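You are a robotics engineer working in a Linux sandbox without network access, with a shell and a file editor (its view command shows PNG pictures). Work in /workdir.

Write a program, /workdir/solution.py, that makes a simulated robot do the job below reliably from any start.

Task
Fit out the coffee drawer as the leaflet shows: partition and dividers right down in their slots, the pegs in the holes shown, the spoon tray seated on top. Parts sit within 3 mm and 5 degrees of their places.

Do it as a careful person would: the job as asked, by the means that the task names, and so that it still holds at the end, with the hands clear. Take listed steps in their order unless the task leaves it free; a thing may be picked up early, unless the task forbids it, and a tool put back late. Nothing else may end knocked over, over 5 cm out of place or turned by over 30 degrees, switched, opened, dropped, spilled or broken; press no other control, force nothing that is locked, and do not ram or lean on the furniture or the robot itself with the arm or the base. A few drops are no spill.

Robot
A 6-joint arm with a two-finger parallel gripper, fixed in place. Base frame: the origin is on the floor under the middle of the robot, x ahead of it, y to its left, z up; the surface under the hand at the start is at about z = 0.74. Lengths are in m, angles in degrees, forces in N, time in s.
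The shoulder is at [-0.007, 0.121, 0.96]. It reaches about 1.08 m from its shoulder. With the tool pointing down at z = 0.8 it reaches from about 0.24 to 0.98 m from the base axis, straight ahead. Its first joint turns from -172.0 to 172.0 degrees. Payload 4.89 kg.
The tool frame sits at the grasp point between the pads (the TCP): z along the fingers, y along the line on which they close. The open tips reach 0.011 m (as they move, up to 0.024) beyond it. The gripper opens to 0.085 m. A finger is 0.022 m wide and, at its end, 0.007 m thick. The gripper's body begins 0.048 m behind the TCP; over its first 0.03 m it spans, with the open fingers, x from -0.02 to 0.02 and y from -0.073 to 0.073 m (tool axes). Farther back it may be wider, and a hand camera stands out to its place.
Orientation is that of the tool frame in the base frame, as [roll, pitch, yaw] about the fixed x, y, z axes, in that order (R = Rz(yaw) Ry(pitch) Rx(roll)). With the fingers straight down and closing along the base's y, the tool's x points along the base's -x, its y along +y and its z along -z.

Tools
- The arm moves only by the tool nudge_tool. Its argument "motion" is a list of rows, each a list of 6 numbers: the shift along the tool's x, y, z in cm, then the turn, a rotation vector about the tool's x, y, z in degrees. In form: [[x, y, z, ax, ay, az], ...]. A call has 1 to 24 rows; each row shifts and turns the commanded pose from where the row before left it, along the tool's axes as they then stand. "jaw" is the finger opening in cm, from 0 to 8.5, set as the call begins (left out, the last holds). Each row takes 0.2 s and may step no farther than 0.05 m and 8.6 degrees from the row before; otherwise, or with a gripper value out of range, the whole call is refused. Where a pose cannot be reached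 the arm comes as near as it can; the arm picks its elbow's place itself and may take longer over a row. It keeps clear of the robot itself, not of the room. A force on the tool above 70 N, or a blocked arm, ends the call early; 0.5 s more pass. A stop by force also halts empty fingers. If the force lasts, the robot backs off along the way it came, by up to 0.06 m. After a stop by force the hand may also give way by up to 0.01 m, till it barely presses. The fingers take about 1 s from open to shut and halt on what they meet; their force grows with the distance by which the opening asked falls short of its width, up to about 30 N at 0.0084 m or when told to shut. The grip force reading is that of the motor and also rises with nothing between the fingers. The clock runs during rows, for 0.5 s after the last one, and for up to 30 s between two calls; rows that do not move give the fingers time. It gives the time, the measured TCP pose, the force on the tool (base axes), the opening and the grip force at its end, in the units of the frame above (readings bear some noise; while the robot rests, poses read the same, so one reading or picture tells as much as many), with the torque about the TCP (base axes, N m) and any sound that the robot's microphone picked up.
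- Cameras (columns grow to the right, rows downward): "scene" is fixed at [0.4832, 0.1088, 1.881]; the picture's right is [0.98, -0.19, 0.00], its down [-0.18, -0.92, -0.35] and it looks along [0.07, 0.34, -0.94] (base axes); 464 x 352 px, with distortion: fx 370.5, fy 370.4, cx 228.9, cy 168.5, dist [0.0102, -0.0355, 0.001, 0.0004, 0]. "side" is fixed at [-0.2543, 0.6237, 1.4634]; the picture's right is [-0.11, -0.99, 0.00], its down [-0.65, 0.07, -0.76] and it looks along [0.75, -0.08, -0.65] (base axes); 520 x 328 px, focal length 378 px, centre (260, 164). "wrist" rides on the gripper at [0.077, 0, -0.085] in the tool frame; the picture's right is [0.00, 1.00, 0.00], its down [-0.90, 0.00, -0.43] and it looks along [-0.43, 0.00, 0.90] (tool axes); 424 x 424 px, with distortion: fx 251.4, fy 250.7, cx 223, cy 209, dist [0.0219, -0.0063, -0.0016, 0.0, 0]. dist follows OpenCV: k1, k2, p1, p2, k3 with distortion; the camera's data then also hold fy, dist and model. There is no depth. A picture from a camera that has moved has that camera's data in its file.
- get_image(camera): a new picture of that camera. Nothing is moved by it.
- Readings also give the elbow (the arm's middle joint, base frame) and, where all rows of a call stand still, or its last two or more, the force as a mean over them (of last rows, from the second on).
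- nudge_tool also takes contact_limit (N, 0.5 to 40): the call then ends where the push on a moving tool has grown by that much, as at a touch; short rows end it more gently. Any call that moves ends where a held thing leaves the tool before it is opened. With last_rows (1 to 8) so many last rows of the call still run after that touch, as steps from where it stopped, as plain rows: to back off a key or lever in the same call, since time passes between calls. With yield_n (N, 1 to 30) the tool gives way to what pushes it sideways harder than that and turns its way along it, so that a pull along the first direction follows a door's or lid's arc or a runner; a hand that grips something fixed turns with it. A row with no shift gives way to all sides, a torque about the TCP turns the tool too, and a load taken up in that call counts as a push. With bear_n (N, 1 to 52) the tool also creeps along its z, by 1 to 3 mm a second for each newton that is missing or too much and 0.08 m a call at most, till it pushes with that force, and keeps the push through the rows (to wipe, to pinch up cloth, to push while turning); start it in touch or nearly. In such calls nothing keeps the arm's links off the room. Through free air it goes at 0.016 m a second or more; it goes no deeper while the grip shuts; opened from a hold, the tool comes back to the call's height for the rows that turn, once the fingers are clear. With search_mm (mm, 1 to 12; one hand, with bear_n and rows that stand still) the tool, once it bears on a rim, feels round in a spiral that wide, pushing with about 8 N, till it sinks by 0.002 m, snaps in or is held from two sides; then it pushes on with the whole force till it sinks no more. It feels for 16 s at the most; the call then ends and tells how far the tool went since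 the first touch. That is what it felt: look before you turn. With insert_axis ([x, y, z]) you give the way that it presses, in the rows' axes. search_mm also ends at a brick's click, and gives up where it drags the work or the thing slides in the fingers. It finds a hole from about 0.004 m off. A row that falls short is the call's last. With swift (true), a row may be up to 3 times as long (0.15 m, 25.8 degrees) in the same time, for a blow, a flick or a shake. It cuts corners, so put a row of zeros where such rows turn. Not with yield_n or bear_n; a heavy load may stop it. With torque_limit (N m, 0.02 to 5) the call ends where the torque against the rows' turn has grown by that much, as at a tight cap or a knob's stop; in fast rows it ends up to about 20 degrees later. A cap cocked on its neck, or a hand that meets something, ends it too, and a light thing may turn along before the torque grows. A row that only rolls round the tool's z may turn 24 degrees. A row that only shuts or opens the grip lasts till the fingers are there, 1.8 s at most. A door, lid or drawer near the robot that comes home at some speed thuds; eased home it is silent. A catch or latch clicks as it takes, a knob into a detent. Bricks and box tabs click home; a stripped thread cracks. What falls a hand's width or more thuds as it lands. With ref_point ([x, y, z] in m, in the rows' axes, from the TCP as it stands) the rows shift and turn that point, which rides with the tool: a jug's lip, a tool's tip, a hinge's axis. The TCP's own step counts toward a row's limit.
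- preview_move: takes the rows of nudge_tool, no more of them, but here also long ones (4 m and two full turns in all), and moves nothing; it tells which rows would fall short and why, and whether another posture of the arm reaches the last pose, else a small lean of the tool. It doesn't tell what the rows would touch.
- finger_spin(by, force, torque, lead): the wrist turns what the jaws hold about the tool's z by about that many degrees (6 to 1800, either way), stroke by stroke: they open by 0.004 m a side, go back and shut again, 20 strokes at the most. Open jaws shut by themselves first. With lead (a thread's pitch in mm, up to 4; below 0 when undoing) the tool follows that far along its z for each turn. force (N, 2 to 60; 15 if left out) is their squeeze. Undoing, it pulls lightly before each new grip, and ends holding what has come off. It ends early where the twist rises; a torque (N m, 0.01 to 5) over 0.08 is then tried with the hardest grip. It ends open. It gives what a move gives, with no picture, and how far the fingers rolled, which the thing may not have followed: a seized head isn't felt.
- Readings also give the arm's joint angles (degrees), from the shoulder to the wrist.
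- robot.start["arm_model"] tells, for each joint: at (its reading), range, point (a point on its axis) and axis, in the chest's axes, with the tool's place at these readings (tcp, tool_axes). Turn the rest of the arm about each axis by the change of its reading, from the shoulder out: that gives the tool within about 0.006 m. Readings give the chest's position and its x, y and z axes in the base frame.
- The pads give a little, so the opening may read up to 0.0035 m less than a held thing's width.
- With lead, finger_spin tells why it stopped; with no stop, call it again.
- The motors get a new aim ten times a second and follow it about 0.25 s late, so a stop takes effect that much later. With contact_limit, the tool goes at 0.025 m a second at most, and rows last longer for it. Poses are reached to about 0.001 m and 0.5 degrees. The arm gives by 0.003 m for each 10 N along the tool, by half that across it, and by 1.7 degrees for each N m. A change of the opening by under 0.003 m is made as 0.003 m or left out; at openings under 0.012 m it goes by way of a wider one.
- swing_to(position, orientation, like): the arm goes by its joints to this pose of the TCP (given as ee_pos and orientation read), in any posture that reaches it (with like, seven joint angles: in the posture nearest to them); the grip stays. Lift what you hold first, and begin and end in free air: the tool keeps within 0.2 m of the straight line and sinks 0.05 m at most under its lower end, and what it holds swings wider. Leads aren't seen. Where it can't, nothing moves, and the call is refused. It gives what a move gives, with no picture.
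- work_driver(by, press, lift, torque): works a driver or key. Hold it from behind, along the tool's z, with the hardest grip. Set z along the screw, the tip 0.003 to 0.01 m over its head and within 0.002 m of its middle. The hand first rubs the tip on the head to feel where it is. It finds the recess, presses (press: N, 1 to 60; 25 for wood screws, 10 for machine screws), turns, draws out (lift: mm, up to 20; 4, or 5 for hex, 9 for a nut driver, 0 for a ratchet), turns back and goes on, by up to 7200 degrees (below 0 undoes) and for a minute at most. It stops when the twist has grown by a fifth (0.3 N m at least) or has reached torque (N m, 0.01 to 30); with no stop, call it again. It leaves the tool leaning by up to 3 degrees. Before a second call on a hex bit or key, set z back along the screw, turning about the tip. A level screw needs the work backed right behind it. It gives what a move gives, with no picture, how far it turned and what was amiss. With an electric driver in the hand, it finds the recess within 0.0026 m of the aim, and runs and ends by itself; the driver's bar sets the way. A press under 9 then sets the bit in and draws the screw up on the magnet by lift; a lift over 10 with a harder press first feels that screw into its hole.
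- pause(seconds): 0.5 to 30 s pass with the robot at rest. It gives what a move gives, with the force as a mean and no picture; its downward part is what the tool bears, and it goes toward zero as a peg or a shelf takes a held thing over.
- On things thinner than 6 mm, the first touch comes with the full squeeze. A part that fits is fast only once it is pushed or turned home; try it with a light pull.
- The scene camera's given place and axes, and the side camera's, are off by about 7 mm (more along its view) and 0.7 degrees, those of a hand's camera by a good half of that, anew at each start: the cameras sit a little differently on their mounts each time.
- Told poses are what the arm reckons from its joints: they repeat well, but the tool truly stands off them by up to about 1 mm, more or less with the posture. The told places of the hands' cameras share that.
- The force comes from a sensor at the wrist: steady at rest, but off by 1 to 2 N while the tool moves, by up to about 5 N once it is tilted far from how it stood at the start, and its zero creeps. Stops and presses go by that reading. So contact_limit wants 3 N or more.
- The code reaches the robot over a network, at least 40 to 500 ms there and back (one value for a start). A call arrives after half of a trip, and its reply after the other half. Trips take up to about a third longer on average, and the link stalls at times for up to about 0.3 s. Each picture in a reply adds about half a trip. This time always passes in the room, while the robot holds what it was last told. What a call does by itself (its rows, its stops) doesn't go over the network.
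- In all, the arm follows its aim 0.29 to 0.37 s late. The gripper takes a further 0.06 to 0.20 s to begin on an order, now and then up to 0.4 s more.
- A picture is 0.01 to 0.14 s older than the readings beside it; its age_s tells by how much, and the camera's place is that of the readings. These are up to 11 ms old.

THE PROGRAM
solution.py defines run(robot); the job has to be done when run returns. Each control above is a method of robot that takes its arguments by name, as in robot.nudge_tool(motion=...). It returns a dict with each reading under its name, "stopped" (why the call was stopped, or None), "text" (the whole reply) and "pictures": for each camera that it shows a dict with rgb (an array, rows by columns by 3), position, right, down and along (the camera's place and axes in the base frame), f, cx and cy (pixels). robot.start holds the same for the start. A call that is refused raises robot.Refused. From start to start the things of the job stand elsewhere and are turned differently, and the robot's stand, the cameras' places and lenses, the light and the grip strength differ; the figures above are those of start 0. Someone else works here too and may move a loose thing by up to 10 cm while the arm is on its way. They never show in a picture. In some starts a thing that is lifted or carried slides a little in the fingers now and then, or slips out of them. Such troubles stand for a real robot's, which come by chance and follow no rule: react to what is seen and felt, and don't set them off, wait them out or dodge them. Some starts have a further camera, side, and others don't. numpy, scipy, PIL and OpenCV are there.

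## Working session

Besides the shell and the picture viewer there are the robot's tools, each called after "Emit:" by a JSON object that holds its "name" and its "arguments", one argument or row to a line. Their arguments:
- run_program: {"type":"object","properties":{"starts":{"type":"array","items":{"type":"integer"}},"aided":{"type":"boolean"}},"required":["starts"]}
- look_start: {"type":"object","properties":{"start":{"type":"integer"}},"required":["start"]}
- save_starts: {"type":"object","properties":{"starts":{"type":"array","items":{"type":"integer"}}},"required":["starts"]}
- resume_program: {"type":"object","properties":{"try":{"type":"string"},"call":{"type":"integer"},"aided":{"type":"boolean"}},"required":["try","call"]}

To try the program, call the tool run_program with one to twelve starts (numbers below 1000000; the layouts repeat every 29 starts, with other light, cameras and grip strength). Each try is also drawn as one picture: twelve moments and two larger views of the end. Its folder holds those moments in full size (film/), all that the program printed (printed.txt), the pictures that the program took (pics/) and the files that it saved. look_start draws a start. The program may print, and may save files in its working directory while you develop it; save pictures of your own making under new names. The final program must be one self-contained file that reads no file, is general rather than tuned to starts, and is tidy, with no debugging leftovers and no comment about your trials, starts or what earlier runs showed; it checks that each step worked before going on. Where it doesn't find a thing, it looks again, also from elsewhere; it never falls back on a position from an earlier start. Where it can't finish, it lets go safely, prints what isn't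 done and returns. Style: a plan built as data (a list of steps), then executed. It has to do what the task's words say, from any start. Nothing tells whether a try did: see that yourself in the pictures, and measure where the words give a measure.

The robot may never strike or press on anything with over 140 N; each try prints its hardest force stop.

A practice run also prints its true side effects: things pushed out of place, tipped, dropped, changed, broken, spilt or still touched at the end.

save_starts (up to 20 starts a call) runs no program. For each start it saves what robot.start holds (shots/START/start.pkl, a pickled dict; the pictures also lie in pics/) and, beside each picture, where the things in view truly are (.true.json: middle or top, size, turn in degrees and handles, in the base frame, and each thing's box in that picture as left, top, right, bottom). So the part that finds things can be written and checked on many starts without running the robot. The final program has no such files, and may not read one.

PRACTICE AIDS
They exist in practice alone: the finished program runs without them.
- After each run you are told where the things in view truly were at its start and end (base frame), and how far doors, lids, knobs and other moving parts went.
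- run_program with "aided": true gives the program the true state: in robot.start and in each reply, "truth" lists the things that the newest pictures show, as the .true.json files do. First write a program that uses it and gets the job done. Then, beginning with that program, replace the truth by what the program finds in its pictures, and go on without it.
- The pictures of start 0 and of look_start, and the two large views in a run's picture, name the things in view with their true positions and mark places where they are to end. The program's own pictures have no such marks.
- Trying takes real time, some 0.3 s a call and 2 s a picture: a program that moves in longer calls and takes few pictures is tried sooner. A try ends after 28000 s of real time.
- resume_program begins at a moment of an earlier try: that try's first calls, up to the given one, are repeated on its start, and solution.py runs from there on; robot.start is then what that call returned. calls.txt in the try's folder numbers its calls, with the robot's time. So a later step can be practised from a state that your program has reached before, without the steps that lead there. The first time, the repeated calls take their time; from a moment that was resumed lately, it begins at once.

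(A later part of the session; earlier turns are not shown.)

```bash
cd /workdir && cat src/65_hand.py; cat src/55_grasp.py
```

```text
# ------------------------------------------------------------------ taking, holding and leaving


class Hand:
    """Takes parts, watches how they sit in the fingers, and lets them go."""

    def __init__(self, bench):
        self.bench, self.cell, self.arm = bench, bench.cell, bench.cell.arm
        self.grip = self.origin = None
        self.last_seen = self.arm.pose[:3, 3]

    def take(self, transfer):
        cell, arm, part, grip = self.cell, self.arm, transfer.part, transfer.grip
        note("take", part.kind.name, pp(grip.tool), grip.opening, transfer.score)
        self.last_seen = part.pose[:3, 3].copy()
        arm.set_gap(grip.opening)
        tool = self.close_in(part, transfer.turn @ grip.tool)
        arrived = cell.feel(tool, 6, 0.005) or cell.feel(tool, 4, 0.005)
        if not arrived and apart(tool, arm.pose)[0] > (0.005 if part.astray else 0.002):
            self.give_up(tool, f"the hand met something on its way to the {part.kind.name}")
        arm.set_gap(grip.width - 0.012 if grip.width > 0.03 else 0)
        cell.parts.remove(part)
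        if abs(arm.gap - grip.width) > 0.004:
            self.give_up(tool, f"the fingers missed the {part.kind.name}", grip.opening)
        self.grip, self.origin, cell.held = grip, part.pose @ transfer.turn, Part(part.kind, inv(grip.tool))
        self.slide_to(inv(arm.pose) @ self.origin)
        if part.astray and not cell.feel(shift(z=LIFT) @ arm.aim, 20):
            cell.feel(tool, 6)
            cell.held = None
            self.give_up(tool, f"the {part.kind.name} is stuck", grip.opening)
        self.lift_clear()

    def give_up(self, tool, why, opening=None):
        """Leaves a grip that has not worked, so as not to try it again."""
        if opening:
            self.arm.set_gap(opening)
        self.cell.shunned.append(tool)
        self.cell.glide(approach(tool))
        raise Trouble(why)

    def lift_clear(self):
        """Raises the hand straight up until what it holds is out of any slot."""
        poses = np.array([shift(z=rise) @ self.tool_for(self.origin) for rise in np.arange(LIFT, 0.15, 0.01)])
        self.cell.glide(poses[(self.cell.clearance(poses) > LEAST_GAP).argmax()])

    def close_in(self, part, hold):
        """Comes near a part, looking at it first from clear above and then from close by."""
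        cell = self.cell
        near, spheres = approach(part.pose @ hold), cell.spheres()
        if part.astray:
            cell.go(near)
            return part.pose @ hold
        rise = RIM_Z - (moved(near, spheres[:, :3])[:, 2] - spheres[:, 3]).min()
        for height in [rise, 0] if rise > 0.012 and cell.clearance(shift(z=rise) @ near)[0] > 0 else [0]:
            cell.go(shift(z=height) @ approach(part.pose @ hold))
            pose = self.bench.still_there(cell.look(), part)
            if pose is None:
                self.bench.doubt(part)
                raise Trouble(f"the {part.kind.name} is not where it was")
            part.pose = pose
            if cell.clearance(pose @ hold, ignored=[part])[0] < 0:
                raise Trouble(f"the {part.kind.name} has moved out of reach")
        return part.pose @ hold

    def slide_to(self, pose):
        """Takes the held part to sit as near this pose in the tool's frame as the pads allow."""
        held = self.cell.held
        change = pose @ inv(held.pose)
        held.pose = shift(change[0, 3], 0, change[2, 3]) @ turn(y=turn_of(change)[1]) @ held.pose

    def check_hold(self):
        """Looks how the part sits in the fingers.  Of a plate the camera tells only how far along it is held."""
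        cell, held, view = self.cell, self.cell.held, self.cell.look()
        avoid = {view: red_cover(view, cell.parts, 1)} if held.kind.colour == "red" else None
        down = view.tool[:3, :3].T @ -UP
        freedom, starts, least = (0.003, 0.002, 0, 0, 0, 1), [held.pose], 0.002
        if held.kind not in RACK_ORDER:
            freedom, least = (0.005, 0.002, 0.006, 0, 5, 1), 0.003
            starts += [shift(*0.007 * down) @ turn(y=angle) @ held.pose for angle in (-8, 0, 8)]
        fits = [fit_pose([view], start, silhouette(held.kind), freedom, (10, 5, 2, 2), carried=True, avoid=avoid)
                for start in starts]
        fit = max(fits, key=lambda fit: fit.merit + 5 * (fit is fits[0]))
        slide = inv(held.pose) @ fit.pose
        note("inhand", pp(slide), fit.support, fit.count)
        if fit.support > 0.6 and (np.hypot(*slide[(0, 2), 3]) > least or abs(turn_of(slide)[1]) > 4):
            self.slide_to(fit.pose)
            note("SLID")

    def tool_for(self, pose):
        """The tool pose that brings the held part to this pose."""
        return pose @ inv(self.cell.held.pose)

    @property
    def part_pose(self):
        return self.arm.pose @ self.cell.held.pose

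    def let_go(self):
        cell, arm = self.cell, self.arm
        part = Part(cell.held.kind, self.part_pose)
        arm.set_gap(self.grip.opening)
        cell.held, self.last_seen = None, part.pose[:3, 3].copy()
        cell.parts.append(part)
        cell.glide(approach(arm.aim))
        return part

    def set_down(self, place):
        """Lowers the held part until it bears, leaves it there and looks how it has come to rest."""
        kind = self.cell.held.kind
        self.cell.go(shift(z=WAIT) @ self.tool_for(place))
        self.cell.touch(shift(z=-0.012) @ self.tool_for(place), 4 if kind is PEG else 6)
        part = self.let_go()
        if kind is BLOCK:
            part.pose = place
        else:
            self.bench.follow(part)

    def drag(self, part, tool, opening, offset):
        """Presses on a part, draws it aside and looks where it, and what it may have pushed, has got to."""
        cell, arm = self.cell, self.arm
        note("DRAG", part.kind.name, pp(inv(self.bench.drawer) @ tool), opening, offset)
        cell.shunned.append(tool)
        arm.set_gap(opening)
        cell.go(shift(z=LIFT) @ tool)
        if cell.touch(shift(z=-0.01) @ tool, 4):
            arm.follow(between(arm.aim, shift(*offset) @ arm.aim, 0.003), bear_n=5)
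            arm.aim = arm.pose
        cell.glide(shift(z=LIFT) @ arm.aim)
        part.pose, part.astray = shift(*offset / 2) @ part.pose, True
        self.last_seen = part.pose[:3, 3].copy()
        self.bench.relocate_drawer()
        if part.kind in RACK_ORDER:
            self.bench.relocate_rack()
        self.bench.follow(part, offset / 2)

    def slide_rack(self, goal):
        """Grips the rack by a rail and slides it along the table; tells whether a grip was to be had."""
        cell, arm, bench = self.cell, self.arm, self.bench
        hold = plan_slide(cell, bench.rack, goal, bench.racked())
        if hold is None:
            return False
        note("SLIDE", pp(inv(bench.drawer) @ goal), pp(hold))
        arm.set_gap(RAIL_OPENING)
        cell.go(approach(bench.rack @ hold))
        if not cell.touch(bench.rack @ hold, 5):
            arm.set_gap(RAIL_WIDTH - 0.012)
            cell.feel(goal @ hold, 12, 0.005)
            pose = arm.pose @ inv(hold)
            bench.set_rack(level_pose(*pose[:2, 3], 0, yaw_of(pose)))
            arm.set_gap(RAIL_OPENING)
        cell.glide(approach(arm.aim))
        bench.relocate_rack()
        return True

    def note_loss(self):
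        """Forgets a part that has left the fingers; tells whether one has."""
        cell, arm = self.cell, self.arm
        arm.rest()
        lost = cell.held is not None and abs(arm.gap - self.grip.width) > 0.004
        if lost:
            note("LOST", cell.held.kind.name, pp(inv(self.bench.drawer) @ self.part_pose))
            self.last_seen, cell.held = self.part_pose[:3, 3], None
        return lost


# -------------------------------------------------------------------------------------- fitting

GIVE, HOME = 0.0003, 0.003

# The heights above its seat from which a part is felt in, and those at which side loads are eased.
FUNNEL = (0.082, 0.071, 0.069, 0.067, 0.065, 0.062, 0.054, 0.030)
STAGES = {PARTITION: FUNNEL, LONG: FUNNEL, CROSS: (0.084, 0.058, 0.043, 0.028, 0.018), PEG: (0.020,), TRAY: (0.026,)}


class Fitter:
    """Feels the held part into its place."""

    def __init__(self, hand):
        self.hand, self.cell, self.arm = hand, hand.cell, hand.arm

    def insert(self, place):
        """Tells whether the part went to this place in the drawer; if not, it is left held above it."""
        hand, cell, kind = self.hand, self.cell, self.cell.held.kind
        for attempt in range(3):
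            if attempt == 2:
                hand.bench.relocate_drawer()
            goal = hand.bench.drawer @ place
            if kind is PEG:
                self.sound(goal)
            else:
                if kind in RACK_ORDER:
                    self.level()
                cell.go(shift(z=STAGES[kind][0] + 0.022) @ hand.tool_for(goal))
                hand.check_hold()
            if self.feel_in(goal):
                return True
            cell.glide(shift(z=STAGES[kind][0] + 0.04 + (goal - hand.part_pose)[2, 3]) @ self.arm.aim)
        return False

    def level(self):
        """Presses the held plate on a flat top of the drawer, so that it sits square and at a known depth."""
        hand, cell, kind = self.hand, self.cell, self.cell.held.kind
        top = level_pose(LANE_X, -0.127, PANEL_Z, 0) if kind is CROSS else level_pose(-0.2815, 0, RIM_Z, 90)
        rest = hand.bench.drawer @ top @ shift(z=kind.half[2])
        cell.go(shift(z=0.045) @ hand.tool_for(rest))
        if cell.feel(shift(z=-0.015) @ hand.tool_for(rest), 10):
            self.met_nothing()
        note("level", pp(inv(rest) @ hand.part_pose), self.arm.reading["wrist_force"])
        hand.slide_to(inv(self.arm.pose) @ rest @ shift(x=(inv(rest) @ hand.part_pose)[0, 3]))
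        cell.glide(shift(z=LIFT) @ self.arm.aim)

    def sound(self, place):
        """Touches the board beside the hole with the held peg, to learn how far it stands out of the fingers."""
        hand, cell = self.hand, self.cell
        asides = lattice((-0.5, 0.5), (-0.5, 0.5), 0) @ hand.bench.drawer[:3, :3].T * HOLE_PITCH
        rests = np.array([shift(*aside + PIN_LENGTH * UP) @ place for aside in asides])
        rest = rests[cell.clearance(hand.tool_for(rests), self.arm.gap).argmax()]
        cell.go(shift(z=0.030) @ hand.tool_for(rest))
        if not cell.touch(shift(z=-0.012) @ hand.tool_for(rest), 4):
            self.met_nothing()
        note("sound", (hand.part_pose - rest)[2, 3] * 1000)
        hand.slide_to(inv(self.arm.pose) @ shift(z=(rest - hand.part_pose)[2, 3]) @ hand.part_pose)
        cell.glide(shift(z=0.025) @ self.arm.aim)

    def met_nothing(self):
        self.hand.bench.relocate_drawer()
        raise Trouble("the drawer was not where it was expected")

    def feel_in(self, place):
        arm, kind = self.arm, self.cell.held.kind
        (hover, *stages), seat = STAGES[kind], self.hand.tool_for(place)
        self.cell.glide(shift(z=hover + 0.016) @ seat)
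        arm.retrim()
        if not self.cell.feel(shift(z=hover) @ seat, 6):
            return False
        zero = arm.load
        if kind is CROSS:
            seat = self.butt_against_partition(place)
        for stage in stages:
            seat, arrived = self.ease_to(seat, stage, zero)
            if not arrived:
                self.hand.slide_to(inv(seat) @ place)
                return False
        self.cell.feel(shift(z=-0.008) @ seat, 12 if stages else 5)
        height = (arm.pose - seat)[2, 3]
        note("lowered", [0, 0], height * 1000)
        if stages or not HOME <= height < PIN_LENGTH + HOME:
            return height < HOME
        arm.rest(2, bear_n=10, search_mm=7, insert_axis=[float(value) for value in -arm.aim[2, :3]])
        note("SEARCH", pp(inv(seat) @ arm.pose), arm.reading["stopped"])
        if "left the tool" in str(arm.reading["stopped"]):
            raise Trouble(arm.reading["stopped"])
        return (arm.pose - seat)[2, 3] < HOME or (kind is TRAY and "it sank" in str(arm.reading["stopped"]))

    def butt_against_partition(self, place):
        """Dips the divider's end below the partition's top, touches the partition, and levels it there."""
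        corner = shift(CROSS.half[0], 0, -CROSS.half[2])

        def dipped(gap, height, pitch=5):
            return self.hand.tool_for(place @ corner @ shift(-gap, 0, height) @ turn(y=pitch) @ inv(corner))

        self.cell.glide(dipped(0.005, 0.080))
        self.cell.feel(dipped(0.005, 0.064), 4)
        self.cell.feel(dipped(-0.005, 0.064), 3, 0.001)
        gap = -(inv(place @ corner) @ self.hand.part_pose @ corner)[0, 3] + 0.0001
        note("butt", gap * 1000)
        self.cell.feel(dipped(gap + 0.0003, 0.066, 0), 6)
        return self.hand.tool_for(place @ shift(x=-gap))

    def ease_to(self, seat, height, zero):
        """Lowers a plate to this height, giving way to side loads: the eased seat, and whether it got there."""
        for _ in range(4):
            arrived = self.cell.feel(shift(z=height) @ seat, 6)
            load = self.arm.load - zero
            note("  stage", height, arrived, round((self.arm.pose - seat)[2, 3] * 1000, 1), (seat[:3, :3].T @ load[:3]).round(1), (seat[:3, :3].T @ load[3:]).round(2))
            side = load[:3] * (1, 1, 0)
            if norm(side) < 1.4 and abs(load[5]) < 0.1:
                break
            give = GIVE * side * (1 + 1 / max(norm(side), 1))
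            seat = shift(*seat[:3, 3] + give) @ turn(z=3 * load[5]) @ shift(*-seat[:3, 3]) @ seat
        return seat, arrived and load[2] < 4


# ------------------------------------------------------------------------------ choosing grips

LIFT, WAIT, LEAST_GAP, LEAN = 0.03, 0.05, 0.002, 11
TOPPLE_SPOTS = (0, -0.026, 0.026, -0.05, 0.05)

Grip = namedtuple("Grip", "tool width opening cost")
Transfer = namedtuple("Transfer", "part grip turn place score")
Drag = namedtuple("Drag", "part tool opening offset")


def corner_drop(tilt):
    """How far the lower corner of a leaning finger tip lies below the tip's middle."""
    return 0.011 * abs(np.sin(np.radians(tilt)))


def grip_at(tip, tilt, width, play, cost):
    """A grip in a part's frame, with the middle of the finger tips at this point."""
    return Grip(hand_pose(tip, 0, tilt) @ shift(z=-tip_reach(width)), width, min(width + play, OPEN), cost)


def peg_grips():
    """Grips across a peg, from its head, its side or its pin's end."""
    width, top = 2 * PEG_RADIUS, PEG_BODY / 2
    for tilt, depth, play in product((0, 20, 25, *range(30, 181, 10)), (0.029, 0.020, 0.042), (0.022, 0.009)):
        deep, shallow = 0.013 * np.sin(np.radians(tilt)), 0.009 - corner_drop(90 - tilt)
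        cost = tilt / 10 + abs(depth - 0.029) * 100 + 2 * (play < 0.02)
        for sign in (1, -1)[:1 + (tilt % 180 > 0)]:
            yield grip_at((sign * deep, 0, top - depth), sign * tilt, width, play, cost)
            if 40 <= tilt <= 140:
                yield grip_at((sign * shallow, 0, top - depth), sign * tilt, width, play, cost + 0.5)


def spare_peg_grips():
    """Shallow grips across a peg, and grips from head to pin."""
    for tilt, along, past, sign in product(range(50, 131, 10), (0, -0.018, 0.018), (0.0055, 0.003), (1, -1)):
        tip = (sign * (past - corner_drop(90 - tilt)), 0, along)
        yield grip_at(tip, sign * tilt, 2 * PEG_RADIUS, 0.009, 15 + 100 * abs(along) - 500 * past)
    for aside, past in product((0, -0.004, 0.004, -0.008, 0.008), (0.0085, 0.006, 0.003)):
        grip = grip_at((aside, 0, -past), 0, PEG_BODY + PIN_LENGTH, 0.012, 18 + 200 * abs(aside) - 400 * past)
        yield grip._replace(tool=shift(z=-PIN_LENGTH / 2) @ turn(x=90) @ grip.tool)


@cache
def fitting_grips(kind):
    """The ways to hold a part so that it can be fitted."""
    (length, _, top), width = kind.half, kind.size[1]
    if kind is PEG:
        return list(peg_grips())
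    if kind in RACK_ORDER:
        return [grip_at((0.088 - length, 0, top - depth), 0, width, 0.014, -100 * depth) for depth in (0.026, 0.020)]
    return [grip_at((along, 0, top - 0.016 + corner_drop(tilt)), tilt, width, 0.016,
                    abs(tilt) / 10 + abs(along + 0.016) * 50)
            for tilt, along in product((0, 15, -15, 25, -25, 35, -35), (-0.016, -0.045, -0.075, 0.04, 0.075))]


@cache
def all_grips(kind):
    """The ways to hold a part at all.  A flat one is taken from any side, across its faces or its edges."""
    if kind is PEG:
        return fitting_grips(kind) + list(spare_peg_grips())
    grips, boxes = [], Part(kind, np.eye(4)).boxes
    tilts, shares = range(-90, 91, 10), np.linspace(-1, 1, 9)
    for roll in (0, 90, 180, 270):
        length, width, height = abs(turn(x=roll)[:3, :3] @ kind.size).round(5)
        depths = (0.024, 0.014) if height > 0.03 else height + np.array([0.007, -0.001, -0.0025])
        for tilt, share, (rank, depth), play in product(tilts, shares, enumerate(depths), (0.022, 0.010)):
            if depth < 0.01 and abs(share) > 1 - rank / 4:
                continue
            tip = (share * (length / 2 - 0.018), 0, height / 2 - depth + corner_drop(tilt))
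            cost = abs(tilt) / 30 + abs(share) * (2 if depth > 0.01 else 8) + 2 * rank + 2 * (play < 0.02)
            grip = grip_at(tip, tilt, width, play, cost)
            grip = grip._replace(tool=turn(x=roll) @ grip.tool)
            spheres = hand_spheres(width)
            if all((box.distance(moved(grip.tool, spheres[:, :3])) > spheres[:, 3] - 0.0005).all() for box in boxes):
                grips.append(grip)
    return grips


def approach(tools):
    """Where the hand waits before it closes in on a part: back along its fingers and a little higher."""
    poses, across, along = np.array(tools), tools[..., :3, 1], tools[..., :3, 2]
    poses[..., :3, 3] += 0.012 * (UP - across * across[..., 2:]) - 0.035 * along
    return poses


def hand_merits(cell, part, poses, grips):
    """For each pose of a part and each grip of one width and opening, how well the hand can come and go."""
    tools = (poses[:, None] @ np.array([grip.tool for grip in grips])).reshape(-1, 4, 4)
    gaps = np.where((tools[:, 2, 2] < -0.2) & (abs(tools[:, 2, 1]) < (0.4 if part.kind is PEG else 0.8)), 0.01, 0)
    for other, hands in product(cell.shunned, (tools, approach(tools), shift(z=WAIT) @ tools)):
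        gaps[norm((hands - other)[:, :3] * (0.04, 0.04, 0.04, 1), axis=(1, 2)) < 0.02] = 0
    _, width, opening, _ = grips[0]
    for gap, hands in ((opening, tools), (width, tools), (opening, approach(tools)), (width, shift(z=LIFT) @ tools)):
        good = gaps > LEAST_GAP
        gaps[good] = np.minimum(gaps[good], cell.clearance(hands[good], gap, [part], 0.01))
    headings = np.degrees(np.arctan2(-tools[:, 1, 0], -tools[:, 0, 0])) - cell.bearing(tools[:, :3, 3].T)
    flatness = np.maximum(tools[:, 2, 2] + 0.6, 0)
    merits = 400 * gaps - 6 * abs(tools[:, 2, 1]) - 10 * flatness - abs(wrapped(headings)) / 300
    return np.where(gaps > LEAST_GAP, merits, -np.inf).reshape(len(poses), -1)


def grouped(grips):
    groups = {}
    for grip in grips:
        groups.setdefault((grip.width, grip.opening), []).append(grip)
    return groups.values()


def plan_transfer(cell, part, places, grips=fitting_grips, start=None):
    """The best way to take a part, from where it is or from start, and set it down at one of these poses, or None."""
    transfers = []
    for group in grouped(grips(part.kind)):
        picks = hand_merits(cell, part, (part.pose if start is None else start) @ part.kind.turns, group)
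        usable = np.isfinite(picks.max(0))
        if usable.any() and len(places):
            group, picks = [grip for grip, good in zip(group, usable) if good], picks[:, usable]
            puts = hand_merits(cell, part, places, group)
            scores = picks.max(0) + puts.max(0) - [grip.cost for grip in group]
            k = scores.argmax()
            spin, place = part.kind.turns[picks[:, k].argmax()], places[puts[:, k].argmax()]
            transfers.append(Transfer(part, group[k], spin, place, scores[k]))
    return max((each for each in transfers if np.isfinite(each.score)), key=lambda each: each.score, default=None)


def well_on_table(drawer, point):
    return (abs(moved(inv(drawer @ PLATE_GROUND.pose), point)) < PLATE_GROUND.half - 0.09)[:2].all()


def drag_offsets(cell, part, drawer):
    """The ways in which a part can be drawn aside, first those that leave it easiest to take."""
    points = moved(part.pose, part_spheres(part.kind)[:, :3])
    walls = [wall for wall in cell.boxes(part) if wall.corners[:, 2].max() > points[:, 2].min()]

    def gaps(offset):
        return np.min([wall.distance(points + offset) for wall in walls], axis=0)

    def slides(offset):
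        least = min(gaps(0).min(), 0.003) - 0.003
        safe = norm(offset) < 0.05 or well_on_table(drawer, part.pose[:3, 3] + offset)
        return safe and all(gaps(way).min() > least - 0.05 * norm(way) for way in np.linspace(0, offset, 12))

    def worth(offset):
        poses = shift(*offset) @ part.pose @ part.kind.turns
        ease = max((hand_merits(cell, part, poses, group) - [grip.cost for grip in group]).max()
                   for group in grouped(all_grips(part.kind)))
        room = np.log(np.clip(gaps(offset), 0.001, 0.03)).mean()
        return 3 * room + max(ease - 30 * norm(offset), 30 * norm(offset) - 25)

    offsets = np.vstack([ring(length, 0, 12) for length in (0.02, 0.04, 0.07, 0.11, 0.16)]) @ drawer[:3, :3].T
    return sorted(filter(slides, offsets), key=worth, reverse=True) or offsets[:12]


def plan_drag(cell, part, drawer):
    """Where the shut fingers can press on a part and which way to draw it, or None."""
    box = part.kind.box.at(part.pose)
    spots = moved(part.pose, lattice(*(np.outer(box.half, (0, -0.4, 0.4, -0.8, 0.8)) * (box.half[:, None] > 0.02))))
    tops = [spot + 0.2 * UP * (1 - box.entry(spot + 0.2 * UP, spot)) for spot in np.unique(spots, axis=0)]
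    tops.sort(key=lambda top: norm((top - part.pose[:3, 3])[:2]) - top[2])
    asides = [0 * UP, *ring(0.005, 0, 4) @ drawer[:3, :3].T]
    tools = np.array([hand_pose(top + aside + corner_drop(tilt) * UP, yaw_of(drawer) + heading, tilt)
                      for tilt, top, aside, heading in product((0, 20, 40), tops, asides, range(0, 360, 30))])
    tools = tools @ shift(z=-tip_reach(0))
    tools = tools[cell.clearance(tools, 0, [part], 0.005) > LEAST_GAP]
    for other in cell.shunned:
        tools = tools[norm((tools - other)[:, :3, 3], axis=1) > 0.01]
    for offset in drag_offsets(cell, part, drawer):
        gaps = np.min([cell.clearance(shift(*way) @ tools, 0, [part], 0.005)
                       for way in (0.03 * UP, *np.linspace(offset / 5, offset, 5))], axis=0)
        if gaps.max(initial=0) > LEAST_GAP:
            return Drag(part, tools[(gaps > LEAST_GAP).argmax()], 0, offset)
    return None


def plan_topple(cell, plate):
    """How a finger tip can draw a standing plate over by its top edge, or None.  An open hand straddles a wall."""
    middle, (along, _, upward) = plate.pose[:3, 3], plate.pose[:3, :3].T
    if plate.kind not in RACK_ORDER or abs(upward[2]) < 0.8:
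        return None
    away = max((side * np.cross(along, UP) for side in (1, -1)),
               key=lambda way: min(box.distance(middle + 0.02 * way) for box in cell.boxes(plate)))
    edge = middle + np.sign(upward[2]) * plate.kind.half[2] * upward + plate.kind.half[1] * away
    hands = [(opening, spin, 0) for opening in (OPEN, 0.05) for spin in (90, -90)]
    hands += [(0, spin, sign * tilt) for tilt in (0, 10, 20) for spin, sign in ((0, -1), (180, 1))]
    for (opening, spin, tilt), overlap, aside in product(hands, (0.006, 0.005, 0.004, 0.003), TOPPLE_SPOTS):
        tip = edge + aside * along - (overlap + (opening / 2 or -0.011)) * away
        tool = hand_pose(tip, np.degrees(np.arctan2(away[1], away[0])) + spin, tilt) @ shift(z=-tip_reach(opening))
        way = [shift(*offset) @ tool for offset in (LIFT * UP, *np.linspace(0, 0.035 * away, 4))]
        untried = all(apart(tool, other)[0] > 0.01 for other in cell.shunned)
        if untried and cell.clearance(way, opening, [plate], 0.005).min() > 0.001:
            return Drag(plate, tool, opening, 0.035 * away)
    return None


def plan_slide(cell, rack, goal, plates):
    """Where, in the rack's frame, a rail can be gripped to slide the rack and its plates to goal, or None."""
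    spots = product((0, 20, -20), np.array((0, -1, 1, -2, 2)) * RACK_PITCH, RACK_RAILS, (90, -90))
    holds = np.array([hand_pose((rail.pose[0, 3], along, RACK_Z + 0.003 + corner_drop(tilt)), heading, tilt)
                      for tilt, along, rail, heading in spots]) @ shift(z=-tip_reach(RAIL_WIDTH))
    gaps = [cell.clearance(tools, RAIL_OPENING, (), 0.005) for tools in (rack @ holds, approach(rack @ holds))]
    gaps += [cell.clearance(tools, RAIL_OPENING, ["rack", "rails", *plates], 0.005)
             for tools in (*between(rack, goal, 0.02, 10)[:, None] @ holds, approach(goal @ holds))]
    gaps = np.min(gaps, axis=0)
    return holds[gaps.round(3).argmax()] if gaps.max() > LEAST_GAP else None


def stances_on_table(kind):
    """How a part can rest on the table; from the first of these ways it can be fitted."""
    if kind is PEG:
        return [PEG_LYING, shift(z=TABLE_Z + PEG_BODY / 2) @ turn(x=180)]
    parts = [Part(kind, turn(x=roll)) for roll in (0, 90, 180, 270)]
    return [shift(z=TABLE_Z - min(box.corners[:, 2].min() for box in part.boxes)) @ part.pose for part in parts]


def stances_on_panel(kind):
    """How a flat part can stand on its end, leaning on the drawer's front, in the drawer's frame."""
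    foot = -0.139 - (PANEL_Z - TABLE_Z) * np.tan(np.radians(LEAN))
    upright = shift(y=-kind.half.min(), z=kind.half[0]) @ turn(z=90 * (kind is TRAY))
    return [shift(x, foot, TABLE_Z) @ turn(x=-LEAN) @ upright @ turn(z=spin) @ turn(y=end)
            for x, spin, end in product((-0.25, -0.22, 0.04, 0.07), (0, 180), (90, -90)) if kind is not PEG]
```

```bash
cd /workdir && cat x5.py e14.py && cat src/50_cell.py
```

```text
_run = run
def run(robot):
    global LEAN
    robot = Rec(robot); job = Job(robot); bench, hand, cell = job.bench, job.hand, job.cell
    def truth(tag):
        robot.get_image(camera="scene")
        for t in robot.truth or []:
            if t["name"] == "drawer partition":
                log("TRUTH", tag, (moved(inv(bench.drawer), t["centre"]) * 1000).round(), t.get("tilt"), t.get("foot_top_z"))
    _go, _let = Cell.go, Hand.let_go
    def let_go(self):
        truth("down"); self.arm.set_gap(self.grip.opening); truth("open")
        part = _let(self); truth("away")
        return part
    try:
        bench.survey()
        n = 0
        for k in range(22):
            try:
                if cell.held: hand.set_down(hand.origin)
                if bench.missing(PARTITION): bench.find_again(PARTITION, hand.last_seen)
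                part, = bench.loose(PARTITION)
                if not part.astray: bench.photograph_way()
                flat = abs(part.pose[2, 1]) > 0.95
                if part.astray and abs(part.pose[2, 2]) > 0.95:
                    hand.drag(*plan_topple(cell, part)); continue
                n += flat
                LEAN = (11, 18)[n % 2]
                ready, leaning, lying = job.stages(part, bench.drawer @ PLAN[0].place[None])
                tr = job.best_transfer([part], leaning if flat else ready, all_grips)
                if tr is None and flat:
                    log("NO TRANSFER", flat, LEAN); hand.drag(*plan_drag(cell, part, bench.drawer)); continue
                if tr is None:
                    log("NO TRANSFER", flat, LEAN); continue
                log("CYCLE", flat, LEAN, pp(tr.grip.tool)); hand.take(tr)
                Hand.let_go = let_go if flat else _let
                if flat:
                    cell.go(shift(z=WAIT) @ hand.tool_for(tr.place)); truth("hover")
                hand.set_down(tr.place)
            except Trouble as t:
                log("TROUBLE", t); hand.note_loss()
    except Exception:
        log(_tb.format_exc()); print(_tb.format_exc())
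from off import *
import re,sys
def T(l):
    t=shift(*fl(re.search(r' p=\[(.*?)\]',l).group(1))); t[:3,:3]=Rotation.from_euler('xyz',fl(re.search(r' o=\[(.*?)\]',l).group(1)),degrees=True).as_matrix(); return t
for run in sorted(sum((glob.glob('runs/'+a+'_*') for a in sys.argv[1:]),[])):
    L=open(run+'/log.txt').read().split('\n'); _,D=cal_of(run)
    for i,l in enumerate(L):
        if l.startswith('STAGE') and fl(l)[2]>820:
            v=fl(l); place=shift(*np.array(v[:3])/1000)@turn(*v[3:6]); g=fl(L[i+1]); grip=shift(*np.array(g[:3])/1000)@turn(*g[3:6])
            j=next(k for k in range(i+2,len(L)) if re.match('FOUND|NOT FOUND|TROUBLE',L[k]))
            N=[x for x in L[i:j] if 'nudge' in x]; jaw=[k for k,x in enumerate(N) if "'jaw'" in x]
            if L[j].startswith('TROUBLE'): continue
            last=N[jaw[2]-1]; e=(inv(D)@T(last)-place@grip)[:3,3]*1000
            tool=place@grip; F=inv(D)[:3,:3]@fl(re.search(r' F=\[(.*?)\]',last).group(1))
            res=fl(L[j]); ok=L[j].startswith('FOUND') and res[6]>0.5
            print('ok  ' if ok else 'FELL',run[5:],L[i+1][5:9],'grip',np.round(g[:3]).tolist(),'tiltz',(tool[:3,2]).round(2).tolist(),'dz',round(e[2],1),'F',F.round(0).tolist(),'gap',re.search(r'gap=(\S+)',last).group(1), N[jaw[2]].split()[4][:4])


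# ------------------------------------------------------------------------- moving and looking

CAMERA = np.array([0.077, 0.0, -0.085])
WORK_LAYER = Box.spanning((-2, 2), (-2, 2), (TABLE_Z, 0.812))


class Cell:
    """The arm, its hand camera and what is known to stand round it."""

    def __init__(self, robot):
        self.robot, self.arm, self.kinematics = robot, Arm(robot), Kinematics(robot.start)
        first = View(robot.start["pictures"]["wrist"])
        self.tool_from_camera = inv(first.told) @ self.arm.pose
        self.correction, self.tint = np.eye(4), None
        self.fixtures = {"unseen": [Box.spanning((-2, 2), (-2, 2), (TABLE_Z, 0.85))]}
        self.parts, self.held, self.shunned = [], None, []

    def boxes(self, *ignored):
        fixed = [box for name, boxes in self.fixtures.items() if name not in ignored for box in boxes]
        return fixed + [box for part in self.parts if part not in ignored for box in part.boxes]

    def spheres(self, gap=None):
        """The hand with what it holds, or the bare hand at a given opening."""
        spheres = hand_spheres(round(self.arm.gap if gap is None else gap, 3))
        if self.held and gap is None:
            own = part_spheres(self.held.kind)
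            spheres = np.vstack([spheres, np.c_[moved(self.held.pose, own[:, :3]), own[:, 3]]])
        return spheres

    def clearance(self, poses, gap=None, ignored=(), margin=0.05):
        return self.kinematics.clearance(poses, self.spheres(gap), self.boxes(*ignored), margin)

    def bearing(self, position):
        return self.kinematics.bearing(position)

    def hub(self, bearing):
        """A pose in free air between the robot and the work."""
        x, y = moved(turn(z=bearing), (0.48, 0, 0))[:2] + self.kinematics.base[:2]
        return hand_pose((x, y, 1.03), bearing)

    def route(self, goal, margin):
        """Waypoints of the shortest free way to goal, or None.  Long stretches are flown above the work."""
        nodes = [self.arm.aim, goal, self.hub((self.bearing(self.arm.aim[:3, 3]) + self.bearing(goal[:3, 3])) / 2)]
        for end in nodes[:2]:
            inward = shift(*moved(turn(z=self.bearing(end[:3, 3])), (-0.04, 0, 0)))
            nodes += [shift(z=rise) @ end for rise in (0.04, 0.08, 0.13, 0.2)]
            nodes += [inward @ shift(z=rise) @ end for rise in (0.05, 0.11)]
            nodes += [shift(z=0.04) @ end @ shift(z=-0.08), self.hub(self.bearing(end[:3, 3]))]
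        room, spheres, boxes = self.clearance(nodes), self.spheres(), self.boxes()
        lengths = np.array([[np.dot(apart(a, b), (1, 0.002)) + 0.05 for b in nodes] for a in nodes])
        lengths[:, room < -0.5] = np.inf

        def free(a, b):
            poses = between(nodes[a], nodes[b], 0.008, 2.5)
            needed = [max(room[end], -0.01) - 0.001 + 0.05 * norm(poses[:, :2, 3] - nodes[end][:2, 3], axis=1)
                      for end in (0, 1)]
            long = norm(nodes[a][:2, 3] - nodes[b][:2, 3]) > 0.09 or apart(nodes[a], nodes[b])[1] > 30
            gaps = self.kinematics.clearance(poses, spheres, boxes + [WORK_LAYER] * int(long))
            return (gaps >= np.minimum(np.minimum(*needed), margin)).all()

        queue, reached = [(0.0, [0])], set()
        while queue:
            length, path = heapq.heappop(queue)
            if path[-1] in reached or (len(path) > 1 and not free(*path[-2:])):
                continue
            if path[-1] == 1:
                return [nodes[k] for k in path[1:]]
            reached.add(path[-1])
            for k in np.flatnonzero(np.isfinite(lengths[path[-1]])):
                heapq.heappush(queue, (length + lengths[path[-1], k], path + [int(k)]))
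        return None

    def balk(self, goal):
        """Ends a move that was cut short.  A goal from which the arm was kept is not tried again."""
        stopped = self.arm.reading["stopped"]
        if "left the tool" not in stopped:
            self.shunned.append(goal)
        raise Trouble(stopped)

    def glide(self, *goals):
        if not self.arm.glide(*goals):
            self.balk(goals[-1])

    def go(self, goal):
        waypoints = self.route(goal, 0.025) or self.route(goal, 0.003)
        if waypoints is None:
            self.shunned.append(goal)
            raise Trouble("there is no free way")
        self.glide(*waypoints)
        self.arm.retrim()

    def feel(self, goal, limit, step=0.004):
        """Tells whether the tool got to goal without a touch."""
        arrived = self.arm.feel(goal, limit, step)
        if not arrived and "as was asked" not in self.arm.reading["stopped"]:
            self.balk(goal)
        return arrived

    def touch(self, goal, limit):
        """Goes towards goal until the tool has twice been stopped at the same place; tells whether it was."""
        for _ in range(5):
            before = self.arm.pose
            if self.feel(goal, limit):
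                return False
            if apart(before, self.arm.pose)[0] < 0.002:
                break
        return True

    def look(self):
        view = View(self.robot.get_image(camera="wrist")["pictures"]["wrist"], self.tint, self.correction)
        view.tool = view.told @ self.tool_from_camera
        for box in hand_boxes(self.arm.gap):
            view.free[view.cover(box.at(view.tool).corners, 2)] = 0
        return view

    @staticmethod
    def viewpoint(target, heading, tilt, distance):
        """The tool pose that shows target from this distance, in the open part of the picture."""
        pose = hand_pose((0, 0, 0), heading, tilt)
        return shift(*target - moved(pose, CAMERA + distance * np.array([-0.23, 0, 0.973]))) @ pose

    def look_from(self, poses):
        """Takes a picture from the first of these poses that can be reached; None if there is none."""
        poses = np.array(poses)
        for pose in poses[self.clearance(poses) > 0.015]:
            if self.route(pose, 0.003):
                self.go(pose)
                return self.look()
        return None

    def look_at(self, target, heading, tilt, distance):
        """Looks at a point from as near the wished viewpoint as there is room for."""
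        changes = lattice(np.arange(-90, 91, 15), (-10, 0, 10, 20, 30, 40), (0, 0.03, 0.06, 0.1))
        changes = changes[np.argsort(norm(changes / (30, 10, 0.04), axis=1), kind="stable")]
        return self.look_from([self.viewpoint(target, *change + (heading, tilt, distance)) for change in changes])
```

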